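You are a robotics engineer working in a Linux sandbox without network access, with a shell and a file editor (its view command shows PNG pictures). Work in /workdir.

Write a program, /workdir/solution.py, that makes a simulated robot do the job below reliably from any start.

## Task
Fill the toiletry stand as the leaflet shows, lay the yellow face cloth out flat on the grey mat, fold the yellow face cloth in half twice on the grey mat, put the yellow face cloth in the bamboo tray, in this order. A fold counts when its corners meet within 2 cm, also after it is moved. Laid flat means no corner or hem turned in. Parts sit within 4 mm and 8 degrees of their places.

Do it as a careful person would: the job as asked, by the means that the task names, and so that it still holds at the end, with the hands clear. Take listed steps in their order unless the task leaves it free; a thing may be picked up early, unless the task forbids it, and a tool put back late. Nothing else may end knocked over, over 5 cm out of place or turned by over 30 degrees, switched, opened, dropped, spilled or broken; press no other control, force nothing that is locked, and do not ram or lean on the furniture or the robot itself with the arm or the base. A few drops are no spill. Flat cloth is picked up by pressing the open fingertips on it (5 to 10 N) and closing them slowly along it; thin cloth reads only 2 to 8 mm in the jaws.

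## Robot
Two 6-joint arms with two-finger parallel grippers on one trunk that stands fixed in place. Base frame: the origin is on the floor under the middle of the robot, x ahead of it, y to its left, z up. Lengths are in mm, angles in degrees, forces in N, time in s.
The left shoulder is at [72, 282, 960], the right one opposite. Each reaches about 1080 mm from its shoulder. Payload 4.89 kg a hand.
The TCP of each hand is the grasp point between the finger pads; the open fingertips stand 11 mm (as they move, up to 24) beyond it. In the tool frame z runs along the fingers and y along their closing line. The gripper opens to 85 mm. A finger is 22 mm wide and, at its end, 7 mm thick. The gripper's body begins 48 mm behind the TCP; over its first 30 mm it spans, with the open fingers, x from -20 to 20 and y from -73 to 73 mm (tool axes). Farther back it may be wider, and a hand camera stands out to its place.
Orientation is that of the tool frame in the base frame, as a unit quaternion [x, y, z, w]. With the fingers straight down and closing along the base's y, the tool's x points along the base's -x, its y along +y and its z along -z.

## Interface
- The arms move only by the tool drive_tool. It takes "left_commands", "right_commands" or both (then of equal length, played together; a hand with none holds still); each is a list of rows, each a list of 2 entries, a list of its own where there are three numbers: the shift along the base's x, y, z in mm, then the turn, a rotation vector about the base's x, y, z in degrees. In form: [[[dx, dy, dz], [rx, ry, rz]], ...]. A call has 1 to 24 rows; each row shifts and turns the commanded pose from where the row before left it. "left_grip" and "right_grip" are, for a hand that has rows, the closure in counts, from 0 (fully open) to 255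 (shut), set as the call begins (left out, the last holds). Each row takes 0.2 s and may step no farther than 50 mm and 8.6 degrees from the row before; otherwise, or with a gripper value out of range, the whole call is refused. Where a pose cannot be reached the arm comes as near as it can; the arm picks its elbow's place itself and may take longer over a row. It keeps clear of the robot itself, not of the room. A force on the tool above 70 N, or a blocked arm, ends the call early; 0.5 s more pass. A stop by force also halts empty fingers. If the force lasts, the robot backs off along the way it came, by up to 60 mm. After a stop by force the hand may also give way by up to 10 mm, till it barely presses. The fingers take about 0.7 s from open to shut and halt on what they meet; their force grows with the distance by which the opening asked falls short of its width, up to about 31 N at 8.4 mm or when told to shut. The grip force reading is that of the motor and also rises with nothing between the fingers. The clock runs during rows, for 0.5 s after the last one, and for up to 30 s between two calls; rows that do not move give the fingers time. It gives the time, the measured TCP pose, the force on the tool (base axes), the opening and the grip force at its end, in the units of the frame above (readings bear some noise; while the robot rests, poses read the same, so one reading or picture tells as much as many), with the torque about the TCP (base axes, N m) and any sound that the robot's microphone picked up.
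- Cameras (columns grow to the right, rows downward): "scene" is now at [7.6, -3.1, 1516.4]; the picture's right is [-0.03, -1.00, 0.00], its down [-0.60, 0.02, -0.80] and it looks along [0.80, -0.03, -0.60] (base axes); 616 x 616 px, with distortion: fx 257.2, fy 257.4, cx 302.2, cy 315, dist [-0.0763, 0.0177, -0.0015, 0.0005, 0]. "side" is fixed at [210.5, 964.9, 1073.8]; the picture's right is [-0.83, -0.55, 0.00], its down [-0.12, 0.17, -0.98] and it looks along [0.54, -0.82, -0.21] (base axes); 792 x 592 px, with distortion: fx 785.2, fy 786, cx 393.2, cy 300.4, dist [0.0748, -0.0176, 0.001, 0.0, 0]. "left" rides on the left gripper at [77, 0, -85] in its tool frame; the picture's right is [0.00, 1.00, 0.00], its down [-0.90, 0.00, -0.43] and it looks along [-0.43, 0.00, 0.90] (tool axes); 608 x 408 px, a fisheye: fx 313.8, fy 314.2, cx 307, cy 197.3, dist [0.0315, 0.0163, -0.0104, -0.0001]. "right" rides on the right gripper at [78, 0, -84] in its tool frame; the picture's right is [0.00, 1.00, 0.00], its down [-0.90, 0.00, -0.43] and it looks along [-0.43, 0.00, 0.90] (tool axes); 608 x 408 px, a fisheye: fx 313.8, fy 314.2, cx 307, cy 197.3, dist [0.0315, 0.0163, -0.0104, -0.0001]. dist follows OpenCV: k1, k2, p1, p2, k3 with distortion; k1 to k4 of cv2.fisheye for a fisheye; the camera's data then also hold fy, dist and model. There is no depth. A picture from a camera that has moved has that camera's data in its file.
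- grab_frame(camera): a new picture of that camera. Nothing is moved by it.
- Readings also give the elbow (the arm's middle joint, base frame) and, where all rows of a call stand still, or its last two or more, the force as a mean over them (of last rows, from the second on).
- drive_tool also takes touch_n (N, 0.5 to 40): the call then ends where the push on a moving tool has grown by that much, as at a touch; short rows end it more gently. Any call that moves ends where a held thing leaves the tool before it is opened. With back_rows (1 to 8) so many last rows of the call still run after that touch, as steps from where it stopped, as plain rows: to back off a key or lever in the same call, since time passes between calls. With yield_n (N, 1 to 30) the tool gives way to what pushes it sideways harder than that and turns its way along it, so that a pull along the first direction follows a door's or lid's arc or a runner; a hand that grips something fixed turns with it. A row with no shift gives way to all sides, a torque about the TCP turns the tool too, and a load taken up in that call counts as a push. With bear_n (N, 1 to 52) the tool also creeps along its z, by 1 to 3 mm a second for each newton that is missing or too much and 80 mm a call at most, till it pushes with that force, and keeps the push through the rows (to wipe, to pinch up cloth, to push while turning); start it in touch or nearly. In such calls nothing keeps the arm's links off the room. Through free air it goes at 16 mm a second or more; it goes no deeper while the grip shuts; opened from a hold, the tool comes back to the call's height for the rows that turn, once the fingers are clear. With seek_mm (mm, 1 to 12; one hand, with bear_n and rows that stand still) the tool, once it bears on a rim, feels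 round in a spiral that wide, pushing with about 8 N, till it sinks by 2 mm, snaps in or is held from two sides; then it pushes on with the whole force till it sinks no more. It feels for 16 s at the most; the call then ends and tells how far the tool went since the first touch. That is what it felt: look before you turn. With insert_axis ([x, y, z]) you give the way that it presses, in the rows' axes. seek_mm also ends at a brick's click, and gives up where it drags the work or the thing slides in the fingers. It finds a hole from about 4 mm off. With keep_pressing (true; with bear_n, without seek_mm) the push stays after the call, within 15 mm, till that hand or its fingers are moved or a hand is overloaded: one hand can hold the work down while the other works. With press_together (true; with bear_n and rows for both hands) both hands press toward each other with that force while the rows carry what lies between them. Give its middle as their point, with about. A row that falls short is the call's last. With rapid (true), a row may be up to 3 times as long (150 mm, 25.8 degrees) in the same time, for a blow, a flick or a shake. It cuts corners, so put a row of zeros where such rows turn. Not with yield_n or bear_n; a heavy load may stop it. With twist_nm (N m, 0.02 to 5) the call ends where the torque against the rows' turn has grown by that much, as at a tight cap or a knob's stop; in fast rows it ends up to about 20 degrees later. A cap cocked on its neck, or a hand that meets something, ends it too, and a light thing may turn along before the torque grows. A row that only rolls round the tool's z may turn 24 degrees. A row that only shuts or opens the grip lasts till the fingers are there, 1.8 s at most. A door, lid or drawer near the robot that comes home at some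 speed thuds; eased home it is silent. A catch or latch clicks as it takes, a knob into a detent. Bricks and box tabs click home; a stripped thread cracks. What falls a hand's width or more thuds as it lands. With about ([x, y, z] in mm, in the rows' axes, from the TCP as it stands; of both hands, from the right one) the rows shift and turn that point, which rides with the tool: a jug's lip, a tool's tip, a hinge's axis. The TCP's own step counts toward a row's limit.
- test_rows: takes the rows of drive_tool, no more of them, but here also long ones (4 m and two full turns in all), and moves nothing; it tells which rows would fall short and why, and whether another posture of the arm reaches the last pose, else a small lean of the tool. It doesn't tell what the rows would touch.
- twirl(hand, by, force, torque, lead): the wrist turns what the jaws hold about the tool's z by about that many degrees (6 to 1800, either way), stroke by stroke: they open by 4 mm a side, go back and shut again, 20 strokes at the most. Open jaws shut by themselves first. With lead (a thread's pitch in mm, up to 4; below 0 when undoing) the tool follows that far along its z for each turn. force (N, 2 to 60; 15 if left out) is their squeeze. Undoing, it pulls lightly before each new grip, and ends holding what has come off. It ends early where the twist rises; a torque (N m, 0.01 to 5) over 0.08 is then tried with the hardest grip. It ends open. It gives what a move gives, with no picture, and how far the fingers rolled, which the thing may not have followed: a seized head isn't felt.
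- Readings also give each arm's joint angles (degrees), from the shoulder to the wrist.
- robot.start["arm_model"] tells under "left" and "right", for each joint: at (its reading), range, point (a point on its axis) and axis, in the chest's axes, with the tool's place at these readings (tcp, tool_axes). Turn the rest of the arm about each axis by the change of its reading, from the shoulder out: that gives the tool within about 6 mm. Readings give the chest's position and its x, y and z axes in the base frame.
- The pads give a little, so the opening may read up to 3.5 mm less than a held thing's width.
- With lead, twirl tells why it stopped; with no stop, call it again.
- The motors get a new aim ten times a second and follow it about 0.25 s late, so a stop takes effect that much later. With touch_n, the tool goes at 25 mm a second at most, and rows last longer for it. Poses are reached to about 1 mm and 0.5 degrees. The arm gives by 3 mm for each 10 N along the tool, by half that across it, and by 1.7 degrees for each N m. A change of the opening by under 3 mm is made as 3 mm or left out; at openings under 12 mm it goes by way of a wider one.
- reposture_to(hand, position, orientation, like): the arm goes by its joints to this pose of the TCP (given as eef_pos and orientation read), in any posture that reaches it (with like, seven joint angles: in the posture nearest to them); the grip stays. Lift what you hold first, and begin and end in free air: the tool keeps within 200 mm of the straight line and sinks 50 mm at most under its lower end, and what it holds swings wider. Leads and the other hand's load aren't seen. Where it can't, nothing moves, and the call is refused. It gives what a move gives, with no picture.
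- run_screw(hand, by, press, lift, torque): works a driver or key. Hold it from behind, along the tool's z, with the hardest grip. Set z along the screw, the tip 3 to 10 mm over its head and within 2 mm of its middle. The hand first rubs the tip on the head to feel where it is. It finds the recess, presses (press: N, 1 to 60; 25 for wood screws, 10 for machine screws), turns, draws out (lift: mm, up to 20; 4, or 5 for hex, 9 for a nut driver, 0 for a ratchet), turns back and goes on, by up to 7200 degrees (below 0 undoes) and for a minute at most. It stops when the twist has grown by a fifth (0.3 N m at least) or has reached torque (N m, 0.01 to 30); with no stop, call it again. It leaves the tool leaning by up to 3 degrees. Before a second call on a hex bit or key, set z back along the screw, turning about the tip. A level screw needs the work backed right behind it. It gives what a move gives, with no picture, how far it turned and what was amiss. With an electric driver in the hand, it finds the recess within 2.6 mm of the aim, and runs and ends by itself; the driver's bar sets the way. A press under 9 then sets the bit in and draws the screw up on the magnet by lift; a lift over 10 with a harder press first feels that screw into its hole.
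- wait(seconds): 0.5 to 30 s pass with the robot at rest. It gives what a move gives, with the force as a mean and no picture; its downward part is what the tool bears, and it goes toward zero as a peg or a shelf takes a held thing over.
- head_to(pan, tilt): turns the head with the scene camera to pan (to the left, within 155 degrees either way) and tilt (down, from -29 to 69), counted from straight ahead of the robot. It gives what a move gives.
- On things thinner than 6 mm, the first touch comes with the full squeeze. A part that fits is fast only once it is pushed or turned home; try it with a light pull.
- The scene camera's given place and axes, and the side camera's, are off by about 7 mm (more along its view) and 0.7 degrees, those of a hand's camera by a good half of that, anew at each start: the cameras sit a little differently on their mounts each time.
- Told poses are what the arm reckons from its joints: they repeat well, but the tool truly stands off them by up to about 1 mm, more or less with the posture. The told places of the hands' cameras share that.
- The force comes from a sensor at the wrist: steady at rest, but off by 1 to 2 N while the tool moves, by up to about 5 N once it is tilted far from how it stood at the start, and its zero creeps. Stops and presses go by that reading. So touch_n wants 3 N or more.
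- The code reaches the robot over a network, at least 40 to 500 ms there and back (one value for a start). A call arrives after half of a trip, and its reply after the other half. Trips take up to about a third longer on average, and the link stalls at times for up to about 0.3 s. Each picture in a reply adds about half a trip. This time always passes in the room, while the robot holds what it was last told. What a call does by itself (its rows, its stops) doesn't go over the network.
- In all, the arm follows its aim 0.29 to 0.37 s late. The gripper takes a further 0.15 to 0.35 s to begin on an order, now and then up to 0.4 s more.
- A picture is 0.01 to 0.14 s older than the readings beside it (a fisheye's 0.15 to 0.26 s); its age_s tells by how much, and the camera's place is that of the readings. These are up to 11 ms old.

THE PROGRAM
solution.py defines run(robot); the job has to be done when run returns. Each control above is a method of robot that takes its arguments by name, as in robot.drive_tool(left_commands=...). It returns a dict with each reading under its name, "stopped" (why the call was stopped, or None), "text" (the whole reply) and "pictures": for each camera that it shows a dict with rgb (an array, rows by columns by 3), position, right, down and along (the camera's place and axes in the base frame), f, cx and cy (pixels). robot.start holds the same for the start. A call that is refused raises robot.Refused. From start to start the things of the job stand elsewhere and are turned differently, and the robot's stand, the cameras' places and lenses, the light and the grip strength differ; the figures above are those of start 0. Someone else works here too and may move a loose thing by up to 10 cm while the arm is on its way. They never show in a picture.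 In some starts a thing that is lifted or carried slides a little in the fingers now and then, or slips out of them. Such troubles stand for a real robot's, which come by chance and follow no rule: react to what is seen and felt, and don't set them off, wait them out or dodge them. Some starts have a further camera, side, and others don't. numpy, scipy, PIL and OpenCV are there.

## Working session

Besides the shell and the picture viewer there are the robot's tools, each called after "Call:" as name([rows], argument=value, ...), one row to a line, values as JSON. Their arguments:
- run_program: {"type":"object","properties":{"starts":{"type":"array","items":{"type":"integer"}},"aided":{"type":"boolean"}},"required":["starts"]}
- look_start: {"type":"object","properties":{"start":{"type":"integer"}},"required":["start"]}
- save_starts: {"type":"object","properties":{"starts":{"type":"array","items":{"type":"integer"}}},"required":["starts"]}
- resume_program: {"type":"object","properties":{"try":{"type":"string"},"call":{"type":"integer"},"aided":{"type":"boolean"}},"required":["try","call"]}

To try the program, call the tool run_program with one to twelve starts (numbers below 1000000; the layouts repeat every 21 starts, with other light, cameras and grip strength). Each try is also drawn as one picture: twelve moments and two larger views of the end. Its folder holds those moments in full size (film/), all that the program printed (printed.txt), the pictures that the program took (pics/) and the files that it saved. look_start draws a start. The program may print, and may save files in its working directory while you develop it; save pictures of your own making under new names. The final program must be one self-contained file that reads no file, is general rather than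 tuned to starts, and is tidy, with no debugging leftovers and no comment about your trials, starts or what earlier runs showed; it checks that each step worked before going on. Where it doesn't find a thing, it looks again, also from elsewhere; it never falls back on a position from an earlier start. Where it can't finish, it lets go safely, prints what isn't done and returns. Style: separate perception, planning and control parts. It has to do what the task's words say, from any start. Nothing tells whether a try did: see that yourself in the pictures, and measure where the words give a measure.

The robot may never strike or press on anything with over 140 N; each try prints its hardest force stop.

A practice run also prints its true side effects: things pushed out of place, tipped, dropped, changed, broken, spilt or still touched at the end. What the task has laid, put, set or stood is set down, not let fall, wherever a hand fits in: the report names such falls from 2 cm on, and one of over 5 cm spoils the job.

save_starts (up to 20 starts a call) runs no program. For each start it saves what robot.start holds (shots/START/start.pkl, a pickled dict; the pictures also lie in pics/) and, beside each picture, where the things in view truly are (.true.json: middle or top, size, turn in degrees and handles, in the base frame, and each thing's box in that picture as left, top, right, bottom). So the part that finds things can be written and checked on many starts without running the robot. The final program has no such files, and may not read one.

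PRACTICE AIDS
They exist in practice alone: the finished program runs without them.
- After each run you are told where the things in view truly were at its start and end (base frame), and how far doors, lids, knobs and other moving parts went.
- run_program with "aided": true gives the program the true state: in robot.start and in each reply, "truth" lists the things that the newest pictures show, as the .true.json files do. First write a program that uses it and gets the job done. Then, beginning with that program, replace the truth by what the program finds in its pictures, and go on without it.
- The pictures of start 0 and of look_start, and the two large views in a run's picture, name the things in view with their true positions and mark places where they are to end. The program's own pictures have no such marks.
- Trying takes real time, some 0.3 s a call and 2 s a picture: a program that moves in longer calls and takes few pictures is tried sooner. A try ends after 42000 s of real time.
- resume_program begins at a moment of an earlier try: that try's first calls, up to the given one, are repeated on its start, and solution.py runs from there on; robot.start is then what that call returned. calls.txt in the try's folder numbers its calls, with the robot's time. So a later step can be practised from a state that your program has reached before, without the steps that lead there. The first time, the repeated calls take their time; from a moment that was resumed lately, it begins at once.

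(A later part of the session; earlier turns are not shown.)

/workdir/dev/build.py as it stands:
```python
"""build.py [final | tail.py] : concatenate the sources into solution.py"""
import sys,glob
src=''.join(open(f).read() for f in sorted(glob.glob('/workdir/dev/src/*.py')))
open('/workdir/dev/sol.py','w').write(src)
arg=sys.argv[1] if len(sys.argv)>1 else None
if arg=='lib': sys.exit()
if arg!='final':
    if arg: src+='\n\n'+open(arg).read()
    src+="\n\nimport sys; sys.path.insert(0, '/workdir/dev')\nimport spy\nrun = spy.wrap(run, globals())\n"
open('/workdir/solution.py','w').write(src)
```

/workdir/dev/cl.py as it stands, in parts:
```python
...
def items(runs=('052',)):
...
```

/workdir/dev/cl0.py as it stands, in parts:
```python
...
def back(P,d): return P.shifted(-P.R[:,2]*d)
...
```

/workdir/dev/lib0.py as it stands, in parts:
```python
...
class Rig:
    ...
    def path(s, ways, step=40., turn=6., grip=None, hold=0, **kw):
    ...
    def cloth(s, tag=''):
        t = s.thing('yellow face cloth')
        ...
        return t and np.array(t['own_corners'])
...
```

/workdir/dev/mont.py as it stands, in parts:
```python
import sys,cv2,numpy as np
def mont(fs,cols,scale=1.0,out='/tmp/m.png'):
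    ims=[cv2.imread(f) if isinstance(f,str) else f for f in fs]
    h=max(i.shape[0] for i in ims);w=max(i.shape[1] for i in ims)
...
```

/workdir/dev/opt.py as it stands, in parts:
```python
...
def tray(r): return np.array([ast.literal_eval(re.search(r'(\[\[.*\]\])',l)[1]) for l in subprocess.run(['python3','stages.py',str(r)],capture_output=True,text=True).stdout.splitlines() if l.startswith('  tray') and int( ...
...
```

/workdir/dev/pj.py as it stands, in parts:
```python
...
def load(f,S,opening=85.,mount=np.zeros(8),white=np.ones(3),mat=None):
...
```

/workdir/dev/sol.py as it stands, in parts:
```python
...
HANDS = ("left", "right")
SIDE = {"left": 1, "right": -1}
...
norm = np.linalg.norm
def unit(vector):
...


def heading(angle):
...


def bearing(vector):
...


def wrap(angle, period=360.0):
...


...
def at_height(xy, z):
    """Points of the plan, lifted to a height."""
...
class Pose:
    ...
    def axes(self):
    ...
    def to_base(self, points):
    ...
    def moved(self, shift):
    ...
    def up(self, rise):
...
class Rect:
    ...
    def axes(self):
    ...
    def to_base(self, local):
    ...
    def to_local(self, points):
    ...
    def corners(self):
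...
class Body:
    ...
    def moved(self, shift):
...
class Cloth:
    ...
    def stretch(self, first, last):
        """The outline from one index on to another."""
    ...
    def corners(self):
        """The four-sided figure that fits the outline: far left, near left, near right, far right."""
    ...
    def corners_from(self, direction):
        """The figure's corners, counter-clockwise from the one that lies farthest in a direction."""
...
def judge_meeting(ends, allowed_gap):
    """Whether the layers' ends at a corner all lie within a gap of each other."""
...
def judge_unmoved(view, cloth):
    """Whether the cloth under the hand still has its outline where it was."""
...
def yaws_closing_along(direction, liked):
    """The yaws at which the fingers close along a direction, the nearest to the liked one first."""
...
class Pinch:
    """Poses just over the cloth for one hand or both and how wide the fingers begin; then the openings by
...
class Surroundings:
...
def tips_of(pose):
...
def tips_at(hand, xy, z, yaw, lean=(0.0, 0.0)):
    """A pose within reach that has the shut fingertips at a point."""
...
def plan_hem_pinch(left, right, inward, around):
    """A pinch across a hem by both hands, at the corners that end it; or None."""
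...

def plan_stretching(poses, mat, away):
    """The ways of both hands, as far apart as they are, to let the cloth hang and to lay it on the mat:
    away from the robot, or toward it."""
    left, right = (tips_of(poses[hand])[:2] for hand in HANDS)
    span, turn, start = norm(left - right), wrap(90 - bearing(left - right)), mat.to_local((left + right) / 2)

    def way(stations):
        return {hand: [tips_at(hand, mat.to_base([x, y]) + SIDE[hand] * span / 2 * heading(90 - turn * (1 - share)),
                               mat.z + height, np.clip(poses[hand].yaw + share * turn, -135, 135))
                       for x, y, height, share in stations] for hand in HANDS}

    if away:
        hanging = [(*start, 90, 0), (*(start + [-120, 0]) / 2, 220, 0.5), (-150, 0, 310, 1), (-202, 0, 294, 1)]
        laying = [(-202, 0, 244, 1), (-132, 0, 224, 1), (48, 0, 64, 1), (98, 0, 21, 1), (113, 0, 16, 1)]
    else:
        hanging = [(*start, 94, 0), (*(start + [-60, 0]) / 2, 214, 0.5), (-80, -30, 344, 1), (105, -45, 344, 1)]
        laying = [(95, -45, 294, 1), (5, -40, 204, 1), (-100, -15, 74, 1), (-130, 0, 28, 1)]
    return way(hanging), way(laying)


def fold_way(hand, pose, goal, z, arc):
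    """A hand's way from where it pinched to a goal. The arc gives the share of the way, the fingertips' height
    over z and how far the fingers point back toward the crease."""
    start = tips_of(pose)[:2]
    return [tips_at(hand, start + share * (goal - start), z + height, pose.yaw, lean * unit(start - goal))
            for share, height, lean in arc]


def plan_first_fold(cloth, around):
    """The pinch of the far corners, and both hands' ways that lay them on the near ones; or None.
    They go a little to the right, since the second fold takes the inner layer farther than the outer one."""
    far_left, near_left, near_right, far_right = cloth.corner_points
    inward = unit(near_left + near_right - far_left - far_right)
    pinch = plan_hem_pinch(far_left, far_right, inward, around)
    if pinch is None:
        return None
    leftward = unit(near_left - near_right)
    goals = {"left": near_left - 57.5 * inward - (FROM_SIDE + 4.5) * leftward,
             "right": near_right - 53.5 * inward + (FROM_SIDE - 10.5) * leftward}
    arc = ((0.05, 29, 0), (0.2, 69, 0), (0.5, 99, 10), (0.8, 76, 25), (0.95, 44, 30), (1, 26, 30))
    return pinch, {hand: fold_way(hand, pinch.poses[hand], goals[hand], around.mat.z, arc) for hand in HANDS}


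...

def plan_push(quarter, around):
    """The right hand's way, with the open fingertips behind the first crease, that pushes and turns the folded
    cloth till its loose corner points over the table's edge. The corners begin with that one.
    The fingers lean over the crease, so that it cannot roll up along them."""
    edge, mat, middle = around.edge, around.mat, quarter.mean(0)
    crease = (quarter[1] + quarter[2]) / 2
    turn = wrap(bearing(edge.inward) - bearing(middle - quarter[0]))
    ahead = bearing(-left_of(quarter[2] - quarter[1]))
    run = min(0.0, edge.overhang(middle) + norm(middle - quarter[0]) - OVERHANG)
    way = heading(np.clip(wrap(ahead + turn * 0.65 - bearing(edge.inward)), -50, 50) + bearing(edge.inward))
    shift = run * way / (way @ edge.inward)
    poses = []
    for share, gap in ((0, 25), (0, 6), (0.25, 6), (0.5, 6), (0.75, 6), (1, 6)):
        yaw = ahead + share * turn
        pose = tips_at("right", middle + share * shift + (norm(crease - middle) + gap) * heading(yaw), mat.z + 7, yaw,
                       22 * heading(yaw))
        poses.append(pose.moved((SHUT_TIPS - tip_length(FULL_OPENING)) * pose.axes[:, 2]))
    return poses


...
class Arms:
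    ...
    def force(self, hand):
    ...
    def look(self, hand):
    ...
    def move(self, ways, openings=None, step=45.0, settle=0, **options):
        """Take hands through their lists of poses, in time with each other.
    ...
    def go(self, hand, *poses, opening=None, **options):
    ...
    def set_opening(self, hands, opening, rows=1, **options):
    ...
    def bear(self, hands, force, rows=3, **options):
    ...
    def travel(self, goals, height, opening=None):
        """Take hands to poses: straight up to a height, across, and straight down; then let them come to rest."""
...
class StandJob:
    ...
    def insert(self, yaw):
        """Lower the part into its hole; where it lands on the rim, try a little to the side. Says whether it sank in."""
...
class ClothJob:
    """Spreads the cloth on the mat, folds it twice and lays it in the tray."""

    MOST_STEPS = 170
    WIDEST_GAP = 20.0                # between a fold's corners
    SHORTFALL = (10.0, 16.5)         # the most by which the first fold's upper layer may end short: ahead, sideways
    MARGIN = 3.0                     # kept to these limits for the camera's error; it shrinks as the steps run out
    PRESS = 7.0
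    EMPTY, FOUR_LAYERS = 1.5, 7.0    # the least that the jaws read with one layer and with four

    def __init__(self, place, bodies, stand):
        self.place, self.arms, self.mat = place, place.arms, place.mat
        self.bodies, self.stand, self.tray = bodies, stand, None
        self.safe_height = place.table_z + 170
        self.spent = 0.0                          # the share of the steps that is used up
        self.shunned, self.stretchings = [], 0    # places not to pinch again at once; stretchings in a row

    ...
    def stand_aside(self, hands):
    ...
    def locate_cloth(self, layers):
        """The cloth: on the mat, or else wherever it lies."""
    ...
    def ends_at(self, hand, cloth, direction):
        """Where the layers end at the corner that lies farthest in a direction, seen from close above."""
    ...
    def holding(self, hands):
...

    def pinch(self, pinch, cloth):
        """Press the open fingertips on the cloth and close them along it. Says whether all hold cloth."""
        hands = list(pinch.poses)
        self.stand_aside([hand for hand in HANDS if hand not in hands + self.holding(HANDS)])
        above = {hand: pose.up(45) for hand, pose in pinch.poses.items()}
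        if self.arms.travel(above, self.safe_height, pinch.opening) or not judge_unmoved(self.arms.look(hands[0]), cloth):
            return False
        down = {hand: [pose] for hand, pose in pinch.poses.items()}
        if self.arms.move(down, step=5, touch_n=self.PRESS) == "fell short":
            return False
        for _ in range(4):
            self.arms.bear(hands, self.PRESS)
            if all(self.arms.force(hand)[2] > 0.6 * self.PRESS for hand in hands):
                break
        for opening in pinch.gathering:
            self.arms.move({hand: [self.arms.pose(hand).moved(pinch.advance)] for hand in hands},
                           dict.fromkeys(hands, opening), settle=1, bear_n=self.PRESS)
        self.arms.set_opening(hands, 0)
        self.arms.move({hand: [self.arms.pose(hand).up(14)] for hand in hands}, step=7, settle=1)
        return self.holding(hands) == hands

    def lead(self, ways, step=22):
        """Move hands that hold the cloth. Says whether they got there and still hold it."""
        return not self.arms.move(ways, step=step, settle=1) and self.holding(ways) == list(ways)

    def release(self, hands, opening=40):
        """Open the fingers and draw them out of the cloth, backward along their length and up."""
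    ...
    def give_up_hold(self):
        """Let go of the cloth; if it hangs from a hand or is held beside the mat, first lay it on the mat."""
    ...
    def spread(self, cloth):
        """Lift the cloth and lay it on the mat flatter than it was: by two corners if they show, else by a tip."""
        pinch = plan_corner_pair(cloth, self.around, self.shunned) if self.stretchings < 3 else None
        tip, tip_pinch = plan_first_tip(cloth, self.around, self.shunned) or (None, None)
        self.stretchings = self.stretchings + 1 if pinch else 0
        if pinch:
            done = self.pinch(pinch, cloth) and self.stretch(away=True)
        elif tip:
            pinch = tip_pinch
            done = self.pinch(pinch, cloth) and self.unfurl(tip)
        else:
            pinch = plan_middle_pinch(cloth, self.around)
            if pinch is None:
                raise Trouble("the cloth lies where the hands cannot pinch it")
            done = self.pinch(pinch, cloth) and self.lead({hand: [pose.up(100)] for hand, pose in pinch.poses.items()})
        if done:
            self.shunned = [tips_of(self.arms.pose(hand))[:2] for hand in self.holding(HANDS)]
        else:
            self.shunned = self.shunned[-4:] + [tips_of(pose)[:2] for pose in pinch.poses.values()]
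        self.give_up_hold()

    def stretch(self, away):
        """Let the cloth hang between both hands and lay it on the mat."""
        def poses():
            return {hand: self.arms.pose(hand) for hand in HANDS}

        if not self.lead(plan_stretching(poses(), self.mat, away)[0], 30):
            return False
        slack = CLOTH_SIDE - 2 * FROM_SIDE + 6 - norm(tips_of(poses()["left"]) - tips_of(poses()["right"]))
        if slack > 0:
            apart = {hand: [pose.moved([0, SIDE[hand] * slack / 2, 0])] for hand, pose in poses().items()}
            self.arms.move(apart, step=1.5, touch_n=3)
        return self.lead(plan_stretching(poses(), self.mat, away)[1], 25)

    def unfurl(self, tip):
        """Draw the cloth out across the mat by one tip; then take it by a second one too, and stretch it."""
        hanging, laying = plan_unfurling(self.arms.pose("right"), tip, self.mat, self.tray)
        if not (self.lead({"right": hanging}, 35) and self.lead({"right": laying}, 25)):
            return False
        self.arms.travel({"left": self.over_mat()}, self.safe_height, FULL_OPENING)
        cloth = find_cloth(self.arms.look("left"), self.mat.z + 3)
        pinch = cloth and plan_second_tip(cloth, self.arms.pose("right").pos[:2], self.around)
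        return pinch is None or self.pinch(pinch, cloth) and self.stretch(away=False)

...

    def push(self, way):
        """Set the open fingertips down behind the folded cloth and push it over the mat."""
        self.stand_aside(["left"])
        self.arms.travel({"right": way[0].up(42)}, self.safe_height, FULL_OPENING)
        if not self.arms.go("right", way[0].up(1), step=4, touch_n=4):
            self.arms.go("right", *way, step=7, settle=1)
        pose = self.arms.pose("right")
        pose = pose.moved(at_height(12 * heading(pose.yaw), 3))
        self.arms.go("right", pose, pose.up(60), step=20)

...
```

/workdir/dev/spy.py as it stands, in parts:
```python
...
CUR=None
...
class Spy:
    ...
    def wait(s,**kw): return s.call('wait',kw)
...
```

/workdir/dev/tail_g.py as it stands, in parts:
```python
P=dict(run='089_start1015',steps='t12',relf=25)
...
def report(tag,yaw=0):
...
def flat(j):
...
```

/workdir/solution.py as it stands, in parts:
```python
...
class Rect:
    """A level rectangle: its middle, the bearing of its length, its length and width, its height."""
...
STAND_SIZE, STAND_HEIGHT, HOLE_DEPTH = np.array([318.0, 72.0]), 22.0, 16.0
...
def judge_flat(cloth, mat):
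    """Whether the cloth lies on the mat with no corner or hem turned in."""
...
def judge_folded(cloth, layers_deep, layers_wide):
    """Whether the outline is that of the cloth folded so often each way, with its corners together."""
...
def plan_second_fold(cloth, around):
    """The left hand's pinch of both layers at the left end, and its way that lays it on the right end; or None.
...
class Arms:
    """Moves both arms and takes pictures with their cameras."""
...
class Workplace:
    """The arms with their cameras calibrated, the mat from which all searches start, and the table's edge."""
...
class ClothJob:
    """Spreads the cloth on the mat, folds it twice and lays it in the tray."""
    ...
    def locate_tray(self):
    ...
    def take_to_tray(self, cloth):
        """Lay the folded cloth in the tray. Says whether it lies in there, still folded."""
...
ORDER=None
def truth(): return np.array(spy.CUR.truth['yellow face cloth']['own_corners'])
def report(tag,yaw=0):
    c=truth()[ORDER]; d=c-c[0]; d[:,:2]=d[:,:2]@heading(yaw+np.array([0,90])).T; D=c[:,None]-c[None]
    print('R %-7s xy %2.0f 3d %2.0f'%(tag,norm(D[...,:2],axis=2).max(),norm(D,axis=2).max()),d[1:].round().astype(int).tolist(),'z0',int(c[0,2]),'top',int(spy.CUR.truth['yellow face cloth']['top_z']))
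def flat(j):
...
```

```bash
cd /workdir/dev; echo "steps='tt12'" > queue.txt; cat > last.sh <<'E'
cd /workdir/runs; d=$(ls -d 1[1-9]*_* | tail -1); echo $d; grep "VARIANT\|^R \|Error\|line " $d/log.txt | cut -c1-200; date
E
ls src; cat tail_cloth.py tail_loop.py; sed -n 1,24p ../runs/111_start1015/log.txt | cut -c1-190
```

```text
10_base.py
15_things.py
20_view.py
22_parts.py
24_cloth.py
26_judge.py
30_plan_parts.py
32_plan_cloth.py
40_control.py
50_job.py
52_stand.py
54_cloth.py
60_run.py
def run(robot):
    place = Workplace(Arms(robot))
    job = StandJob(place); job.search([])
    cj = ClothJob(place, [seated(p, job.stand) for p in LEAFLET_ORDER], job.stand); cj.ROUNDS=1; cj.SPREADINGS=6
    cj.run()
    print('DONE')
import os
START=int(os.getcwd().split('start')[1]); COUNT=[0]
def close(self,hand,corner,inward,z): 
    self.arms.travel({hand:plan_close_look(corner,inward,z),OTHER[hand]:self.aside(OTHER[hand])},self.safe_height,FULL_OPENING); self.arms.look(hand)
_release=ClothJob.release
def fold(self, cloth, plan, opening):
    if plan is None:
        self.spread(cloth); return False
    pinch, ways = plan
    if not (self.pinch(pinch, cloth) and self.lead(ways, 20)):
        self.give_up_hold(); return False
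    hands=list(ways)
    if len(hands)==2: COUNT[0]+=1
    v=(COUNT[0]+START)%2; print('VAR',v)
    if v==0: self.release(hands, opening)
    else:
        self.arms.set_opening(hands, opening)
        self.arms.move({h:[self.arms.pose(h).moved(-10*self.arms.pose(h).axes[:,2])] for h in hands},step=10)
        self.release(hands, 46)
    return True
ClothJob.fold=fold
def run(robot):
    place = Workplace(Arms(robot))
    job = StandJob(place); job.search([])
    self = ClothJob(place, [], job.stand); self.locate_tray(); folds=0; m=self.mat
    while self.arms.state['t']<1500:
        cloth = self.locate_cloth(layers=2 ** folds)
        if folds == 2 and judge_folded(cloth, 2, 2):
            q=cloth.corners_from(-m.axes.sum(0)); close(self,'right',q[0],unit(q[2]-q[0]),m.z)
            if self.take_to_tray(cloth):
                c=find_cloth(self.arms.look('right'),self.tray.z-5); q=c.corners_from(-self.tray.axes.sum(0)); close(self,'right',q[0],unit(q[2]-q[0]),m.z)
                print('INTRAY',self.tray.to_local(spy.CUR.truth['yellow face cloth']['centre']).round())
                if self.arms.state['t']>1250: break
            folds = 0
        elif folds and judge_folded(cloth, 2, 1):
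            q=cloth.corners; close(self,'left',q[1],unit(q[0]-q[1]),m.z); close(self,'right',q[2],unit(q[3]-q[2]),m.z)
            folds = 1 + self.fold(cloth, plan_second_fold(cloth, self.around), 30)
        elif judge_flat(cloth, self.mat):
            self.shunned, self.stretchings = [], 0
            folds = int(self.fold(cloth, plan_first_fold(cloth, self.around), 25))
        else:
            folds = 0
            self.spread(cloth)
    print('Done')
      C [[645, 144, 746], [928, 143, 746], [930, -140, 746], [645, -143, 746]] 1.0 755
VARIANT {'steps': 't12c'}
[1] locate_cloth t=444 L[ 675.5   10.  1117.8] y0 l[6 0] F[0 1 0] w84.7 g0 R[ 585.  -429.9 1043.7] y-0 l[0 0] F[0 0 0] w85.1 g0
[2] look left locate_cloth
   > find_cloth Cloth([280.7 287.3] b3.3 w5.3 whole=True [[927, 146], [649, 144], [647, -143], [930, -141]])
   > judge_flat True
R flat True [280.7 287.3] b3.3 w5.3 wh [3, 2, 1, 0] [0, 0, 0, 0] at [3. 2.]
   > plan_hem_pinch Pinch({left:Pose([908.6 129.8 775. ] y90 l[ 0. -0.]), right:Pose([ 909.9 -124.3  775. ] y90 l[-0.  0.])}, 42.00, (16.00), (0.00, 0.00, 0.00))
[3] pinch t=449 L[907.3 131.  820.4] y90 l[0 0] F[0 1 0] w42.0 g0 R[ 909.5 -125.5  819.5] y91 l[0 0] F[0 0 0] w42.5 g0
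[4] look left pinch
   > judge_unmoved True
[5] pinch t=452 L[908.2 129.8 775.6] y91 l[0 0] F[0 0 0] w42.0 g0 R[ 909.5 -124.3  775.1] y90 l[0 0] F[0 0 1] w42.5 g0 touch_n=7.0
[6] pinch t=453 L[908.6 129.8 769.1] y91 l[0 0] F[0 1 3] w42.0 g1 R[ 909.7 -124.1  769.3] y90 l[0 0] F[1 0 2] w42.5 g0 bear_n=7.0
[7] pinch t=454 L[908.5 129.6 768.7] y91 l[0 0] F[-1  0  7] w42.5 g1 R[ 909.9 -124.3  768.5] y90 l[0 0] F[0 0 6] w42.9 g0 bear_n=7.0
[8] pinch t=456 L[907.8 129.2 770.6] y91 l[0 0] F[-4  1  8] w15.2 g2 R[ 908.2 -123.6  770.2] y90 l[0 0] F[-3 -1  7] w14.7 g1 bear_n=7.0
      C [[657, 145, 746], [913, 143, 745], [914, -139, 745], [657, -144, 746]] 0.98 763
[9] pinch t=462 L[908.8 129.  770.5] y91 l[0 0] F[-1  1  7] w4.0 g41 R[ 909.2 -123.8  770.5] y90 l[0 0] F[-2  0  6] w6.4 g6
      C [[659, 146, 746], [910, 142, 745], [911, -139, 745], [659, -144, 746]] 0.94 763
[10] pinch t=464 L[908.3 129.2 780.9] y91 l[0 0] F[-1  0  0] w4.0 g41 R[ 909.6 -123.8  780.8] y90 l[0 0] F[0 0 0] w5.9 g4
      C [[659, 146, 746], [909, 142, 756], [911, -139, 756], [659, -144, 746]] 0.94 774
   > plan_turning ({left:(Pose([908.3 129.2 856. ] y91 l[0. 0.]), Pose([856.7 127.9 986. ] y91 l[0. 0.]), Pose([ 844.9  126.5 1076. ] y90 l[ 0. -0.]), Pose([ 947.6  128.9 1058.6] y90 l[19. -
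[11] lead t=468 L[ 947.9  129.6 1059. ] y90 l[19 -6] F[0 1 1] w4.0 g40 R[ 947.4 -129.4 1058.8] y90 l[19  6] F[1 0 1] w4.0 g41
      C [[991, 135, 789], [957, 140, 1035], [956, -142, 1035], [990, -146, 791]] 0.14 1054
[12] stretch t=469 L[ 947.3  130.3 1058.9] y90 l[19 -6] F[0 1 1] w4.0 g41 R[ 947.5 -130.7 1059.2] y90 l[19  6] F[1 1 1] w4.0 g41 touch_n=3
```

Call:
resume_program(try="089_start1015", call=228, aided=true)

```text
start 1015: the program ran to its end; ended at 582 s after 60 calls; force stops 0; side effects: none; picture: runs/112_start1015/film.png
truly, at the start (base frame, mm): toiletry stand middle [804.0, 232.0, 751.0], turned -90.0 degrees; footed soap dish middle [676.0, 327.0, 756.0], turned -68.0 degrees; shampoo bottle middle [663.0, 450.0, 782.0], turned -62.0 degrees; shower gel bottle middle [953.0, 510.0, 782.0], turned 20.0 degrees; lotion bottle middle [804.0, 388.0, 782.0], turned 113.0 degrees; tooth mug middle [955.0, 427.0, 777.0], turned -175.0 degrees; round guest soap middle [981.0, 315.0, 750.0], turned 171.0 degrees; yellow face cloth middle [974.0, -349.0, 759.0], its own corners [[1036.0, -261.0, 743.0], [1017.0, -404.0, 743.0], [976.0, -454.0, 743.0], [857.0, -269.0, 748.0]], 35% lying open; grey mat top [785.0, 0.0, 743.0], turned -90.0 degrees; bamboo tray top [713.0, -356.0, 746.0], turned -87.0 degrees; bamboo tray middle [713.0, -356.0, 753.0], turned -87.0 degrees
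truly, at the end (base frame, mm): toiletry stand middle [805.0, 232.0, 751.0], turned -90.0 degrees; footed soap dish middle [690.0, 232.0, 762.0], turned -47.0 degrees; shampoo bottle middle [756.0, 232.0, 788.0], turned -79.0 degrees; shower gel bottle middle [809.0, 232.0, 788.0], turned 1.0 degrees; lotion bottle middle [865.0, 232.0, 788.0], turned 102.0 degrees; tooth mug middle [926.0, 232.0, 783.0], turned -144.0 degrees; round guest soap middle [690.0, 233.0, 782.0], turned 131.0 degrees; yellow face cloth middle [734.0, -82.0, 755.0], its own corners [[667.0, -141.0, 767.0], [662.0, -152.0, 756.0], [665.0, -147.0, 751.0], [665.0, -142.0, 746.0]], 28% lying open; grey mat top [785.0, 0.0, 743.0], turned -90.0 degrees; bamboo tray top [713.0, -356.0, 746.0], turned -87.0 degrees; bamboo tray middle [713.0, -356.0, 753.0], turned -87.0 degrees
```

```bash
bash /workdir/dev/last.sh
```

```text
112_start1015
VARIANT {'steps': 'tt12'}
R flat True [280.8 287.9] b4.0 w5.0 wh [3, 2, 1, 0] [0, 0, 0, 0] at [3. 2.]
R flat True [288.5 287.7] b4.9 w4.4 wh [2, 3, 0, 1] [3, 4, 5, 11] at [11. -1.]
R flat True [284.7 286.1] b3.8 w6.1 wh [3, 2, 1, 0] [0, 0, 0, 0] at [20. -8.]
R half [1, -6, 8] [-5, -8, 15] [0, 8, 15, 0]
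R fold2   xy 12 3d 21 [[0, -5, 5], [-3, -10, 10], [2, 1, 21]] z0 746 top 777
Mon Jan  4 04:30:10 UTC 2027
```

```bash
cd /workdir/dev; echo "steps='tTt'" > queue.txt; cat > extra_g.py <<'E'
def step_T(j,cloth):
    global plan_stretching
    FL,NL,NR,FR=cloth.corner_points; plan_stretching=plan_turning
    ok=j.pinch(plan_hem_pinch(FL,FR,unit(NL+NR-FL-FR),j.around),cloth)
    j.arms.state=j.arms.robot.wait(seconds=30)
    ok and j.stretch(False); j.release(HANDS,P['relf']); plan_stretching=_ps
    return flat(j)
E
```

```text
(no output)
```

Call:
resume_program(try="089_start1015", call=228, aided=true)

```text
start 1015: the program ran to its end; ended at 586 s after 48 calls; force stops 0; side effects: none; picture: runs/113_start1015/film.png
truly, at the start (base frame, mm): toiletry stand middle [804.0, 232.0, 751.0], turned -90.0 degrees; footed soap dish middle [676.0, 327.0, 756.0], turned -68.0 degrees; shampoo bottle middle [663.0, 450.0, 782.0], turned -62.0 degrees; shower gel bottle middle [953.0, 510.0, 782.0], turned 20.0 degrees; lotion bottle middle [804.0, 388.0, 782.0], turned 113.0 degrees; tooth mug middle [955.0, 427.0, 777.0], turned -175.0 degrees; round guest soap middle [981.0, 315.0, 750.0], turned 171.0 degrees; yellow face cloth middle [974.0, -349.0, 759.0], its own corners [[1036.0, -261.0, 743.0], [1017.0, -404.0, 743.0], [976.0, -454.0, 743.0], [857.0, -269.0, 748.0]], 35% lying open; grey mat top [785.0, 0.0, 743.0], turned -90.0 degrees; bamboo tray top [713.0, -356.0, 746.0], turned -87.0 degrees; bamboo tray middle [713.0, -356.0, 753.0], turned -87.0 degrees
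truly, at the end (base frame, mm): toiletry stand middle [805.0, 232.0, 751.0], turned -90.0 degrees; footed soap dish middle [690.0, 232.0, 762.0], turned -47.0 degrees; shampoo bottle middle [756.0, 232.0, 788.0], turned -79.0 degrees; shower gel bottle middle [809.0, 232.0, 788.0], turned 1.0 degrees; lotion bottle middle [865.0, 232.0, 788.0], turned 102.0 degrees; tooth mug middle [926.0, 232.0, 783.0], turned -144.0 degrees; round guest soap middle [690.0, 233.0, 782.0], turned 131.0 degrees; yellow face cloth middle [792.0, -1.0, 746.0], its own corners [[934.0, 141.0, 746.0], [652.0, 143.0, 757.0], [646.0, -143.0, 748.0], [932.0, -145.0, 746.0]], 100% lying open; grey mat top [785.0, 0.0, 743.0], turned -90.0 degrees; bamboo tray top [713.0, -356.0, 746.0], turned -87.0 degrees; bamboo tray middle [713.0, -356.0, 753.0], turned -87.0 degrees
```

```bash
bash /workdir/dev/last.sh; cd /workdir/runs/113*; ls pics/*.png; python3 - <<'E'
import glob,pickle,cv2,numpy as np,sys
sys.path.insert(0,'/workdir/dev')
from mont import mont
ims=[]
for f in sorted(glob.glob('v*locate_cloth.pkl')):
    im=pickle.load(open(f,'rb'))['picture']['rgb'][60:350,160:450].astype(np.float32)
    g=im[...,:2].mean(2); m=np.median(g[80:200,80:200]); g=np.clip((g/m-1)*600+140,0,255).astype(np.uint8)
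    ims.append(cv2.cvtColor(g,cv2.COLOR_GRAY2BGR))
mont(ims,2,1.8)
E
```

```text
113_start1015
VARIANT {'steps': 'tTt'}
R flat True [280.7 288. ] b3.9 w5.1 wh [3, 2, 1, 0] [0, 0, 0, 0] at [3. 2.]
R flat True [288.8 287.3] b5.3 w4.7 wh [2, 3, 0, 1] [3, 5, 4, 11] at [10. -0.]
R flat True [286.2 287.5] b4.5 w4.8 wh [3, 2, 1, 0] [0, 0, 0, 2] at [10.  0.]
R flat True [285.7 286.8] b4.3 w4.3 wh [2, 3, 0, 1] [2, 0, 0, 11] at [ 8. -1.]
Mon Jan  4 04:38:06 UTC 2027
pics/269_left.png
pics/271_left.png
pics/273_left.png
pics/287_left.png
pics/289_left.png
pics/305_left.png
pics/307_left.png
pics/321_left.png
```

View /tmp/m.png

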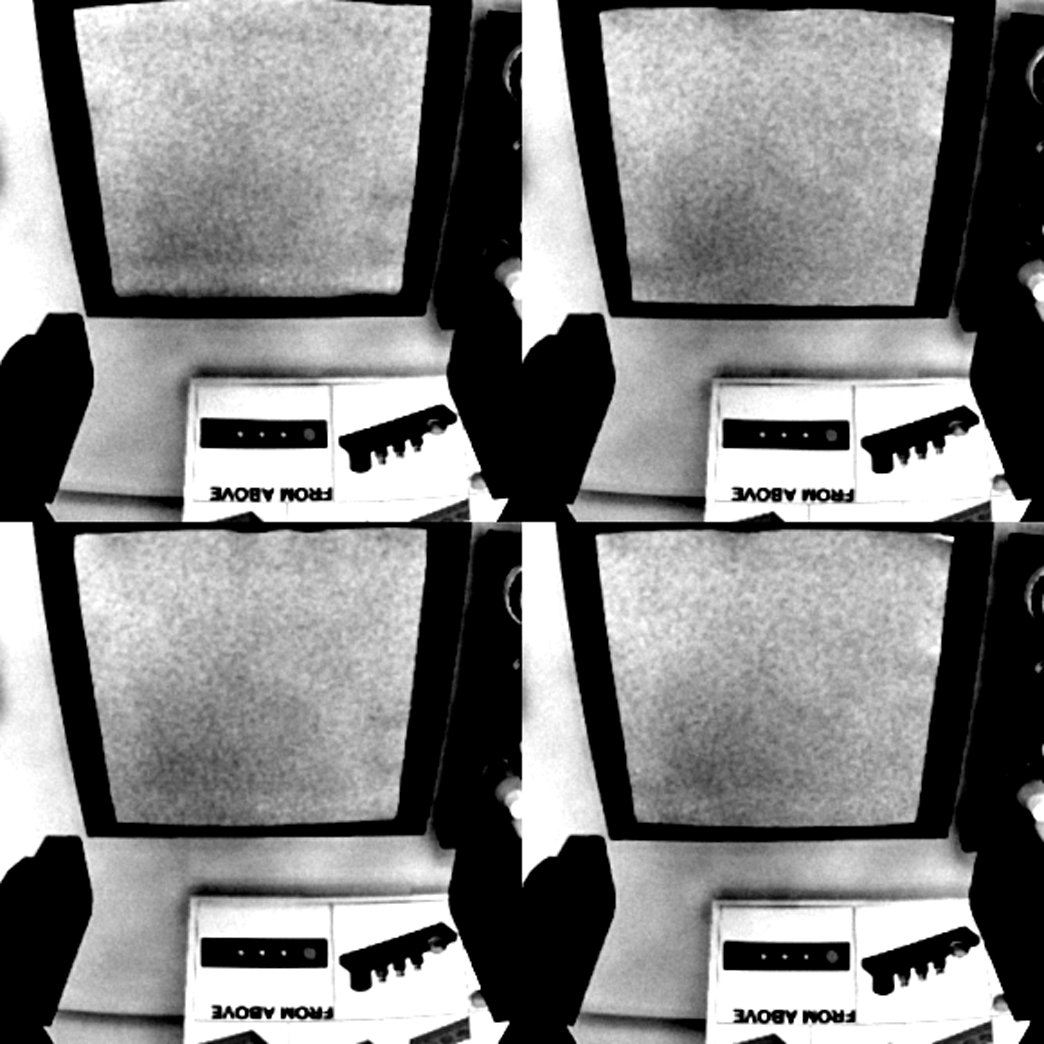

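```bash
cd /workdir/dev; diff -rq src src_bak10; python3 - <<'E'
def sub(f,a,b):
    s=open(f).read(); assert s.count(a)==1,(f,a,s.count(a)); open(f,'w').write(s.replace(a,b))
f='src/32_plan_cloth.py'; s=open(f).read()
i=s.index('def plan_stretching('); k=s.index('def fold_way(')
s=s[:i]+'''def plan_stretching(poses, mat, manner):
    """The ways of both hands, as far apart as they are, to let the cloth hang and to lay it on the mat:
    "away" from the robot, loosely "toward" it, or turned "over". A station gives the place on the mat, the height,
    the share of the turn that squares the hem, and how far the fingers point away from the robot."""
    left, right = (tips_of(poses[hand])[:2] for hand in HANDS)
    span, turn, start = norm(left - right), wrap(90 - bearing(left - right)), mat.to_local((left + right) / 2)

    def station(hand, x, y, height, share=1.0, lean=0.0):
        return tips_at(hand, mat.to_base([x, y]) + SIDE[hand] * span / 2 * heading(90 - turn * (1 - share)),
                       mat.z + height, np.clip(poses[hand].yaw + share * turn, -135, 135), (lean, 0))

    if manner == "away":
        hanging = [(*start, 90, 0), (*(start + [-120, 0]) / 2, 220, 0.5), (-150, 0, 310), (-202, 0, 294)]
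        laying = [(-202, 0, 244), (-132, 0, 224), (48, 0, 64), (98, 0, 21), (113, 0, 16)]
    elif manner == "toward":
        hanging = [(*start, 94, 0), (*(start + [-60, 0]) / 2, 214, 0.5), (-80, -30, 344), (105, -45, 344)]
        laying = [(95, -45, 294), (5, -40, 204), (-100, -15, 74), (-130, 0, 28)]
    else:
        hanging = [(*start, 90, 0), (*(start + [20, 0]) / 2, 220, 0.5), (60, 0, 310), (160, 0, 294)]
        laying = [(160, 0, 244), (112, 0, 224, 1, 10), (-48, 0, 74, 1, 30), (-93, 0, 30, 1, 30), (-108, 0, 13, 1, 30)]
    return [{hand: [station(hand, *place) for place in way] for hand in HANDS} for way in (hanging, laying)]


'''+s[k:]
open(f,'w').write(s)
sub(f,'''def plan_first_fold(cloth, around):''','''def plan_far_hem_pinch(cloth, around):
    """A pinch of the flat cloth's far corners, or None."""
    far_left, near_left, near_right, far_right = cloth.corner_points
    return plan_hem_pinch(far_left, far_right, unit(near_left + near_right - far_left - far_right), around)


def plan_first_fold(cloth, around):''')
sub(f,'''    far_left, near_left, near_right, far_right = cloth.corner_points
    inward = unit(near_left + near_right - far_left - far_right)
    pinch = plan_hem_pinch(far_left, far_right, inward, around)
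    if pinch is None:
        return None
    leftward = unit(near_left - near_right)
''','''    pinch = plan_far_hem_pinch(cloth, around)
    if pinch is None:
        return None
    far_left, near_left, near_right, far_right = cloth.corner_points
    inward, leftward = unit(near_left + near_right - far_left - far_right), unit(near_left - near_right)
''')
sub(f,'''def plan_push(quarter, around):''','''def plan_uncurling(quarter, top_corner, mat):
    """The right hand's gather of the uppermost layer alone, across the hem that the second fold was held by.
    The inner finger stays put. The corners begin with the loose one."""
    along, inward = unit(quarter[1] - quarter[0]), unit(quarter[3] - quarter[0])
    pose = tips_at("right", top_corner + 20 * along + 28.5 * inward, mat.z + 17, yaws_closing_along(inward, 0)[0])
    return Pinch({"right": pose}, 40, (30.7, 21.3, 12), at_height(4.7 * inward, 0))


def plan_push(quarter, around):''')
f='src/54_cloth.py'
sub(f,'self.stretch(away=True)','self.stretch("away")'); sub(f,'self.stretch(away=False)','self.stretch("toward")')
sub(f,'def stretch(self, away)','def stretch(self, manner)'); sub(f,'self.mat, away)[0]','self.mat, manner)[0]'); sub(f,'self.mat, away)[1]','self.mat, manner)[1]')
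s=open(f).read(); i=s.index('    def pinch(self'); k=s.index('    def lead(')
s=s[:i]+'''    def press(self, pinch, cloth, force):
        """Press the open fingertips on the cloth. Says whether it was still there and they got to it."""
        hands = list(pinch.poses)
        self.stand_aside([hand for hand in HANDS if hand not in hands + self.holding(HANDS)])
        above = {hand: pose.up(45) for hand, pose in pinch.poses.items()}
        if self.arms.travel(above, self.safe_height, pinch.opening) or not judge_unmoved(self.arms.look(hands[0]), cloth):
            return False
        down = {hand: [pose] for hand, pose in pinch.poses.items()}
        if self.arms.move(down, step=5, touch_n=force) == "fell short":
            return False
        for _ in range(4):
            self.arms.bear(hands, force)
            if all(self.arms.force(hand)[2] > 0.6 * force for hand in hands):
                break
        return True

    def rub(self, hands, openings, advance, force):
        """Slide the pressing fingertips through a row of openings, while the hands advance with each."""
        for opening in openings:
            self.arms.move({hand: [self.arms.pose(hand).moved(advance)] for hand in hands},
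                           dict.fromkeys(hands, opening), settle=1, bear_n=force)

    def pinch(self, pinch, cloth):
        """Press the open fingertips on the cloth and close them along it. Says whether all hold cloth."""
        hands = list(pinch.poses)
        if not self.press(pinch, cloth, self.PRESS):
            return False
        self.rub(hands, pinch.gathering, pinch.advance, self.PRESS)
        self.arms.set_opening(hands, 0)
        self.arms.move({hand: [self.arms.pose(hand).up(14)] for hand in hands}, step=7, settle=1)
        return self.holding(hands) == hands

'''+s[k:]; open(f,'w').write(s)
sub(f,'''    def fold(self, cloth, plan, opening):''','''    def turn_over(self, cloth):
        """Turn the flat cloth over by its far corners. A pinch leaves a bend, and so these come to curl
        into the folds rather than out of them. Says whether the hands took it all the way."""
        pinch = plan_far_hem_pinch(cloth, self.around)
        if pinch is None:
            self.spread(cloth)
            return False
        if not (self.pinch(pinch, cloth) and self.stretch("over")):
            self.give_up_hold()
            return False
        self.release(HANDS, 25)
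        return True

    def fold(self, cloth, plan, opening):''')
sub(f,'''    def push(self, way):''','''    def uncurl(self, cloth):
        """The second fold's pinch leaves the uppermost hem bent upward: bend it the other way and lay it back."""
        toward_loose_corner = -self.mat.axes.sum(0)
        ends = self.ends_at("right", cloth, toward_loose_corner)
        if not judge_meeting(ends, self.WIDEST_GAP):
            return
        pinch = plan_uncurling(cloth.corners_from(toward_loose_corner), ends[0], self.mat)
        if self.press(pinch, cloth, self.LIGHT_PRESS):
            self.rub(["right"], pinch.gathering, pinch.advance, self.LIGHT_PRESS)
            self.rub(["right"], [*pinch.gathering[-2::-1], pinch.opening], -1.2 * pinch.advance, self.LIGHT_PRESS)
        self.arms.go("right", self.arms.pose("right").up(50), step=10)

    def push(self, way):''')
sub(f,'    PRESS = 7.0\n','    PRESS, LIGHT_PRESS = 7.0, 3.0\n')
E
cat > extra_g.py <<'E'
def step_o(j,cloth):
    j.turn_over(cloth); return flat(j)
def step_g(j,cloth):
    j.uncurl(cloth); cloth=j.locate_cloth(4); report('uncurl'); return cloth
E
echo "steps='o12gc'" > queue.txt; python3 build.py tail_g.py; python3 -m pyflakes sol.py
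```

```text
python3.13: No module named pyflakes
```

Call:
resume_program(try="089_start1015", call=228, aided=true)

```text
start 1015: the program ran to its end; ended at 627 s after 86 calls; force stops 0; side effects: none; picture: runs/114_start1015/film.png
truly, at the start (base frame, mm): toiletry stand middle [804.0, 232.0, 751.0], turned -90.0 degrees; footed soap dish middle [676.0, 327.0, 756.0], turned -68.0 degrees; shampoo bottle middle [663.0, 450.0, 782.0], turned -62.0 degrees; shower gel bottle middle [953.0, 510.0, 782.0], turned 20.0 degrees; lotion bottle middle [804.0, 388.0, 782.0], turned 113.0 degrees; tooth mug middle [955.0, 427.0, 777.0], turned -175.0 degrees; round guest soap middle [981.0, 315.0, 750.0], turned 171.0 degrees; yellow face cloth middle [974.0, -349.0, 759.0], its own corners [[1036.0, -261.0, 743.0], [1017.0, -404.0, 743.0], [976.0, -454.0, 743.0], [857.0, -269.0, 748.0]], 35% lying open; grey mat top [785.0, 0.0, 743.0], turned -90.0 degrees; bamboo tray top [713.0, -356.0, 746.0], turned -87.0 degrees; bamboo tray middle [713.0, -356.0, 753.0], turned -87.0 degrees
truly, at the end (base frame, mm): toiletry stand middle [805.0, 232.0, 751.0], turned -90.0 degrees; footed soap dish middle [690.0, 232.0, 762.0], turned -47.0 degrees; shampoo bottle middle [756.0, 232.0, 788.0], turned -79.0 degrees; shower gel bottle middle [809.0, 232.0, 788.0], turned 1.0 degrees; lotion bottle middle [865.0, 232.0, 788.0], turned 102.0 degrees; tooth mug middle [926.0, 232.0, 783.0], turned -144.0 degrees; round guest soap middle [690.0, 233.0, 782.0], turned 131.0 degrees; yellow face cloth middle [717.0, -355.0, 760.0], its own corners [[674.0, -434.0, 763.0], [650.0, -421.0, 757.0], [657.0, -427.0, 749.0], [659.0, -430.0,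 754.0]], 28% lying open; grey mat top [785.0, 0.0, 743.0], turned -90.0 degrees; bamboo tray top [713.0, -356.0, 746.0], turned -87.0 degrees; bamboo tray middle [713.0, -356.0, 753.0], turned -87.0 degrees
```

```bash
bash /workdir/dev/last.sh; cd /workdir/runs/114*; grep -A26 "plan_uncurling" log.txt | cut -c1-150
```

```text
114_start1015
VARIANT {'steps': 'o12gc'}
R flat True [280.7 288. ] b3.9 w5.1 wh [3, 2, 1, 0] [0, 0, 0, 0] at [3. 2.]
R flat True [287.7 287.1] b4.5 w4.4 wh [2, 3, 0, 1] [3, 4, 4, 10] at [ 2. -1.]
R half [4, -4, 4] [16, -8, -4] [0, 4, 6, 10]
R fold2   xy 23 3d 27 [[4, -5, 4], [20, -10, 16], [-1, 0, 11]] z0 746 top 785
R uncurl  xy 26 3d 28 [[4, -4, 4], [21, -11, 14], [-3, -2, 9]] z0 746 top 783
R tray False xy 27 3d 28 [[2, -3, 5], [17, -8, 14], [-7, 6, 8]] z0 749 top 785
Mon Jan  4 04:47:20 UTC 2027
   > plan_uncurling Pinch({right:Pose([ 671.2 -113.6  783. ] y3 l[0. 0.])}, 40, (30.70, 21.30, 12), [-0.2  4.7  0. ])
[48] press t=543 R[ 670.6 -113.3  827.7] y3 l[0 0] F[0 0 0] w40.5 g0
[49] look right press
   > judge_unmoved True
[50] press t=546 R[ 671.6 -113.2  783.4] y3 l[0 0] F[0 0 1] w40.5 g0 touch_n=3.0
      C [[676, -155, 754], [653, -144, 755], [656, -145, 746], [660, -150, 750]] 0.28 785
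[51] press t=547 R[ 671.8 -113.1  781.9] y3 l[0 0] F[0 0 2] w40.5 g0 bear_n=3.0
[52] press t=548 R[ 671.7 -113.6  781.2] y3 l[0 0] F[0 0 2] w40.5 g1 bear_n=3.0
[53] rub t=549 R[ 672.1 -109.1  781. ] y3 l[0 0] F[ 0 -2  3] w30.4 g0 bear_n=3.0
      C [[676, -152, 753], [654, -143, 754], [657, -144, 746], [660, -148, 750]] 0.27 784
[54] rub t=551 R[ 671.5 -103.1  781. ] y3 l[0 0] F[0 0 4] w20.9 g1 bear_n=3.0
      C [[675, -147, 761], [654, -134, 758], [656, -141, 746], [660, -145, 751]] 0.26 785
[55] rub t=552 R[671.1 -99.1 781. ] y3 l[0 0] F[ 1 -2  3] w10.8 g0 bear_n=3.0
      C [[675, -148, 762], [654, -127, 756], [656, -141, 746], [660, -145, 751]] 0.26 784
[56] rub t=554 R[ 671.8 -104.   781. ] y3 l[0 0] F[0 1 3] w20.9 g0 bear_n=3.0
      C [[677, -153, 760], [654, -134, 758], [657, -145, 746], [661, -149, 750]] 0.27 784
[57] rub t=555 R[ 672.2 -110.1  780.9] y3 l[0 0] F[0 2 2] w30.8 g0 bear_n=3.0
      C [[678, -157, 757], [655, -145, 757], [657, -147, 746], [661, -151, 750]] 0.27 783
[58] rub t=556 R[ 671.8 -115.3  780.2] y3 l[0 0] F[0 2 2] w40.0 g0 bear_n=3.0
      C [[679, -160, 752], [654, -152, 755], [657, -148, 746], [661, -153, 750]] 0.27 784
[59] uncurl t=558 R[ 672.  -116.3  829.8] y3 l[0 0] F[0 0 0] w40.0 g0
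      C [[678, -159, 760], [654, -150, 755], [657, -148, 746], [661, -152, 750]] 0.27 783
[60] locate_cloth t=562 L[ 674.9   10.2 1118.4] y0 l[6 0] F[-1  1  0] w85.1 g0 R[ 585.1 -430.3 1042.8] y0 l[0 0] F[0 0 0] w85.1 g0
[61] look left locate_cloth
   > find_cloth Cloth([149.5 142.2] b5.8 w4.8 whole=True [[795, -10], [647, -4], [654, -151], [805, -146]])
R uncurl  xy 26 3d 28 [[4, -4, 4], [21, -11, 14], [-3, -2, 9]] z0 746 top 783
   > plan_push (Pose([820.6 -70.8 760.2] y4 l[22.  2.]), Pose([801.7 -72.2 760.2] y4 l[22.  2.]), Pose([781.5 -78.  760.2] y-7 l[22. -3.]), Pose([758.
```

```bash
cd /workdir/runs; for d in 110_* ; do echo $d $(stat -c '%y' $d/solution.py | cut -c12-19) $(stat -c '%y' $d/pics/$(ls $d/pics | head -1) | cut -c12-19) $(stat -c '%y' $d/calls.txt | cut -c12-19) $(tail -1 $d/calls.txt | cut -d' ' -f2); done; cd ../dev; cat > tail_h.py <<'E'
import os
START=int(os.getcwd().split('start')[1]); ORDER=None; MODE=['y']
def truth(): return np.array(spy.CUR.truth['yellow face cloth']['own_corners'])
def report(tag,yaw=0):
    c=truth()[ORDER]; d=c-c[0]; d[:,:2]=d[:,:2]@heading(yaw+np.array([0,90])).T; D=c[:,None]-c[None]
    print('R %-7s xy %2.0f 3d %2.0f'%(tag,norm(D[...,:2],axis=2).max(),norm(D,axis=2).max()),d[1:].round().astype(int).tolist(),'z0',int(c[0,2]),'top',int(spy.CUR.truth['yellow face cloth']['top_z']))
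def plan_uncurling(quarter, top_corner, mat):
    along, inward = unit(quarter[1] - quarter[0]), unit(quarter[3] - quarter[0]); off=(20,28.5)
    if MODE[0]=='x': along,inward=inward,along
    if MODE[0]=='d': inward=unit(along+inward); off=(0,31.5)
    pose = tips_at("right", top_corner + off[0] * along + off[1] * inward, mat.z + 17, yaws_closing_along(inward, -20)[0])
    return Pinch({"right": pose}, 40, (30.7, 21.3, 12), at_height(4.7 * inward, 0))
def run(robot):
    global ORDER
    place = Workplace(Arms(robot)); K=spy.CUR.truth
    t=K['toiletry stand']; st=Rect(np.array(t['centre'][:2]),t['yaw']+90,STAND_SIZE,762.)
    self = ClothJob(place, [], st); self.locate_tray(); folds=0; m=self.mat; n=START
    while self.arms.state['t']<720:
        cloth = self.locate_cloth(layers=2 ** folds)
        if folds == 2 and judge_folded(cloth, 2, 2):
            report('fold2'); n+=1
            for MODE[0] in ('yx','dd','yd','dy')[n%4]:
                self.uncurl(cloth); cloth=self.locate_cloth(4); report(' g '+MODE[0])
            if self.arms.state['t']>430:
                ok=self.take_to_tray(cloth); report('tray%d'%ok,self.tray.yaw); break
            folds = 0
        elif folds and judge_folded(cloth, 2, 1):
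            folds = 1 + self.fold(cloth, plan_second_fold(cloth, self.around), 30)
        elif judge_flat(cloth, self.mat):
            c=truth(); f=c[:,:2]-c[:,:2].mean(0); ORDER=[int(np.argmax(f@s)) for s in ((-1,-1),(1,-1),(1,1),(-1,1))]
            print('R flat',ORDER,(c[ORDER,2]-746).astype(int).tolist())
            self.shunned, self.stretchings = [], 0
            folds = int(self.fold(cloth, plan_first_fold(cloth, self.around), 25))
        elif self.arms.state['t']>580: break
        else:
            folds = 0
            self.spread(cloth)
    print('Done')
E
python3 build.py tail_h.py; python3 -c "
import sys; sys.path.insert(0,'/workdir/dev'); import ast; ast.parse(open('/workdir/solution.py').read())"; grep -c "toiletry stand" ../runs/089_start1015/log.txt; python3 - <<'E'
import pickle,glob
for d in sorted(glob.glob('/workdir/runs/089_*'))[:12]:
    f=sorted(glob.glob(d+'/v*.pkl'))[3]; print('toiletry stand' in pickle.load(open(f,'rb'))['known'],end=' ')
E
```

```text
110_start148 02:04:36 00:00:00 00:00:00 2664.1
110_start149 02:04:39 00:00:00 00:00:00 655.3
110_start150 02:04:39 00:00:00 00:00:00 1684.7
110_start151 02:04:21 00:00:00 00:00:00 1281.5
110_start152 02:04:21 00:00:00 00:00:00 759.8
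110_start153 02:04:21 00:00:00 00:00:00 1061.0
110_start154 02:04:38 00:00:00 00:00:00 942.3
110_start155 02:04:37 00:00:00 00:00:00 691.3
110_start156 02:04:22 00:00:00 00:00:00 2081.2
110_start157 02:04:22 00:00:00 00:00:00 710.4
110_start158 02:04:21 00:00:00 00:00:00 796.5
110_start159 02:04:38 00:00:00 00:00:00 655.4
0
True True True True True True True True True True True True 
```

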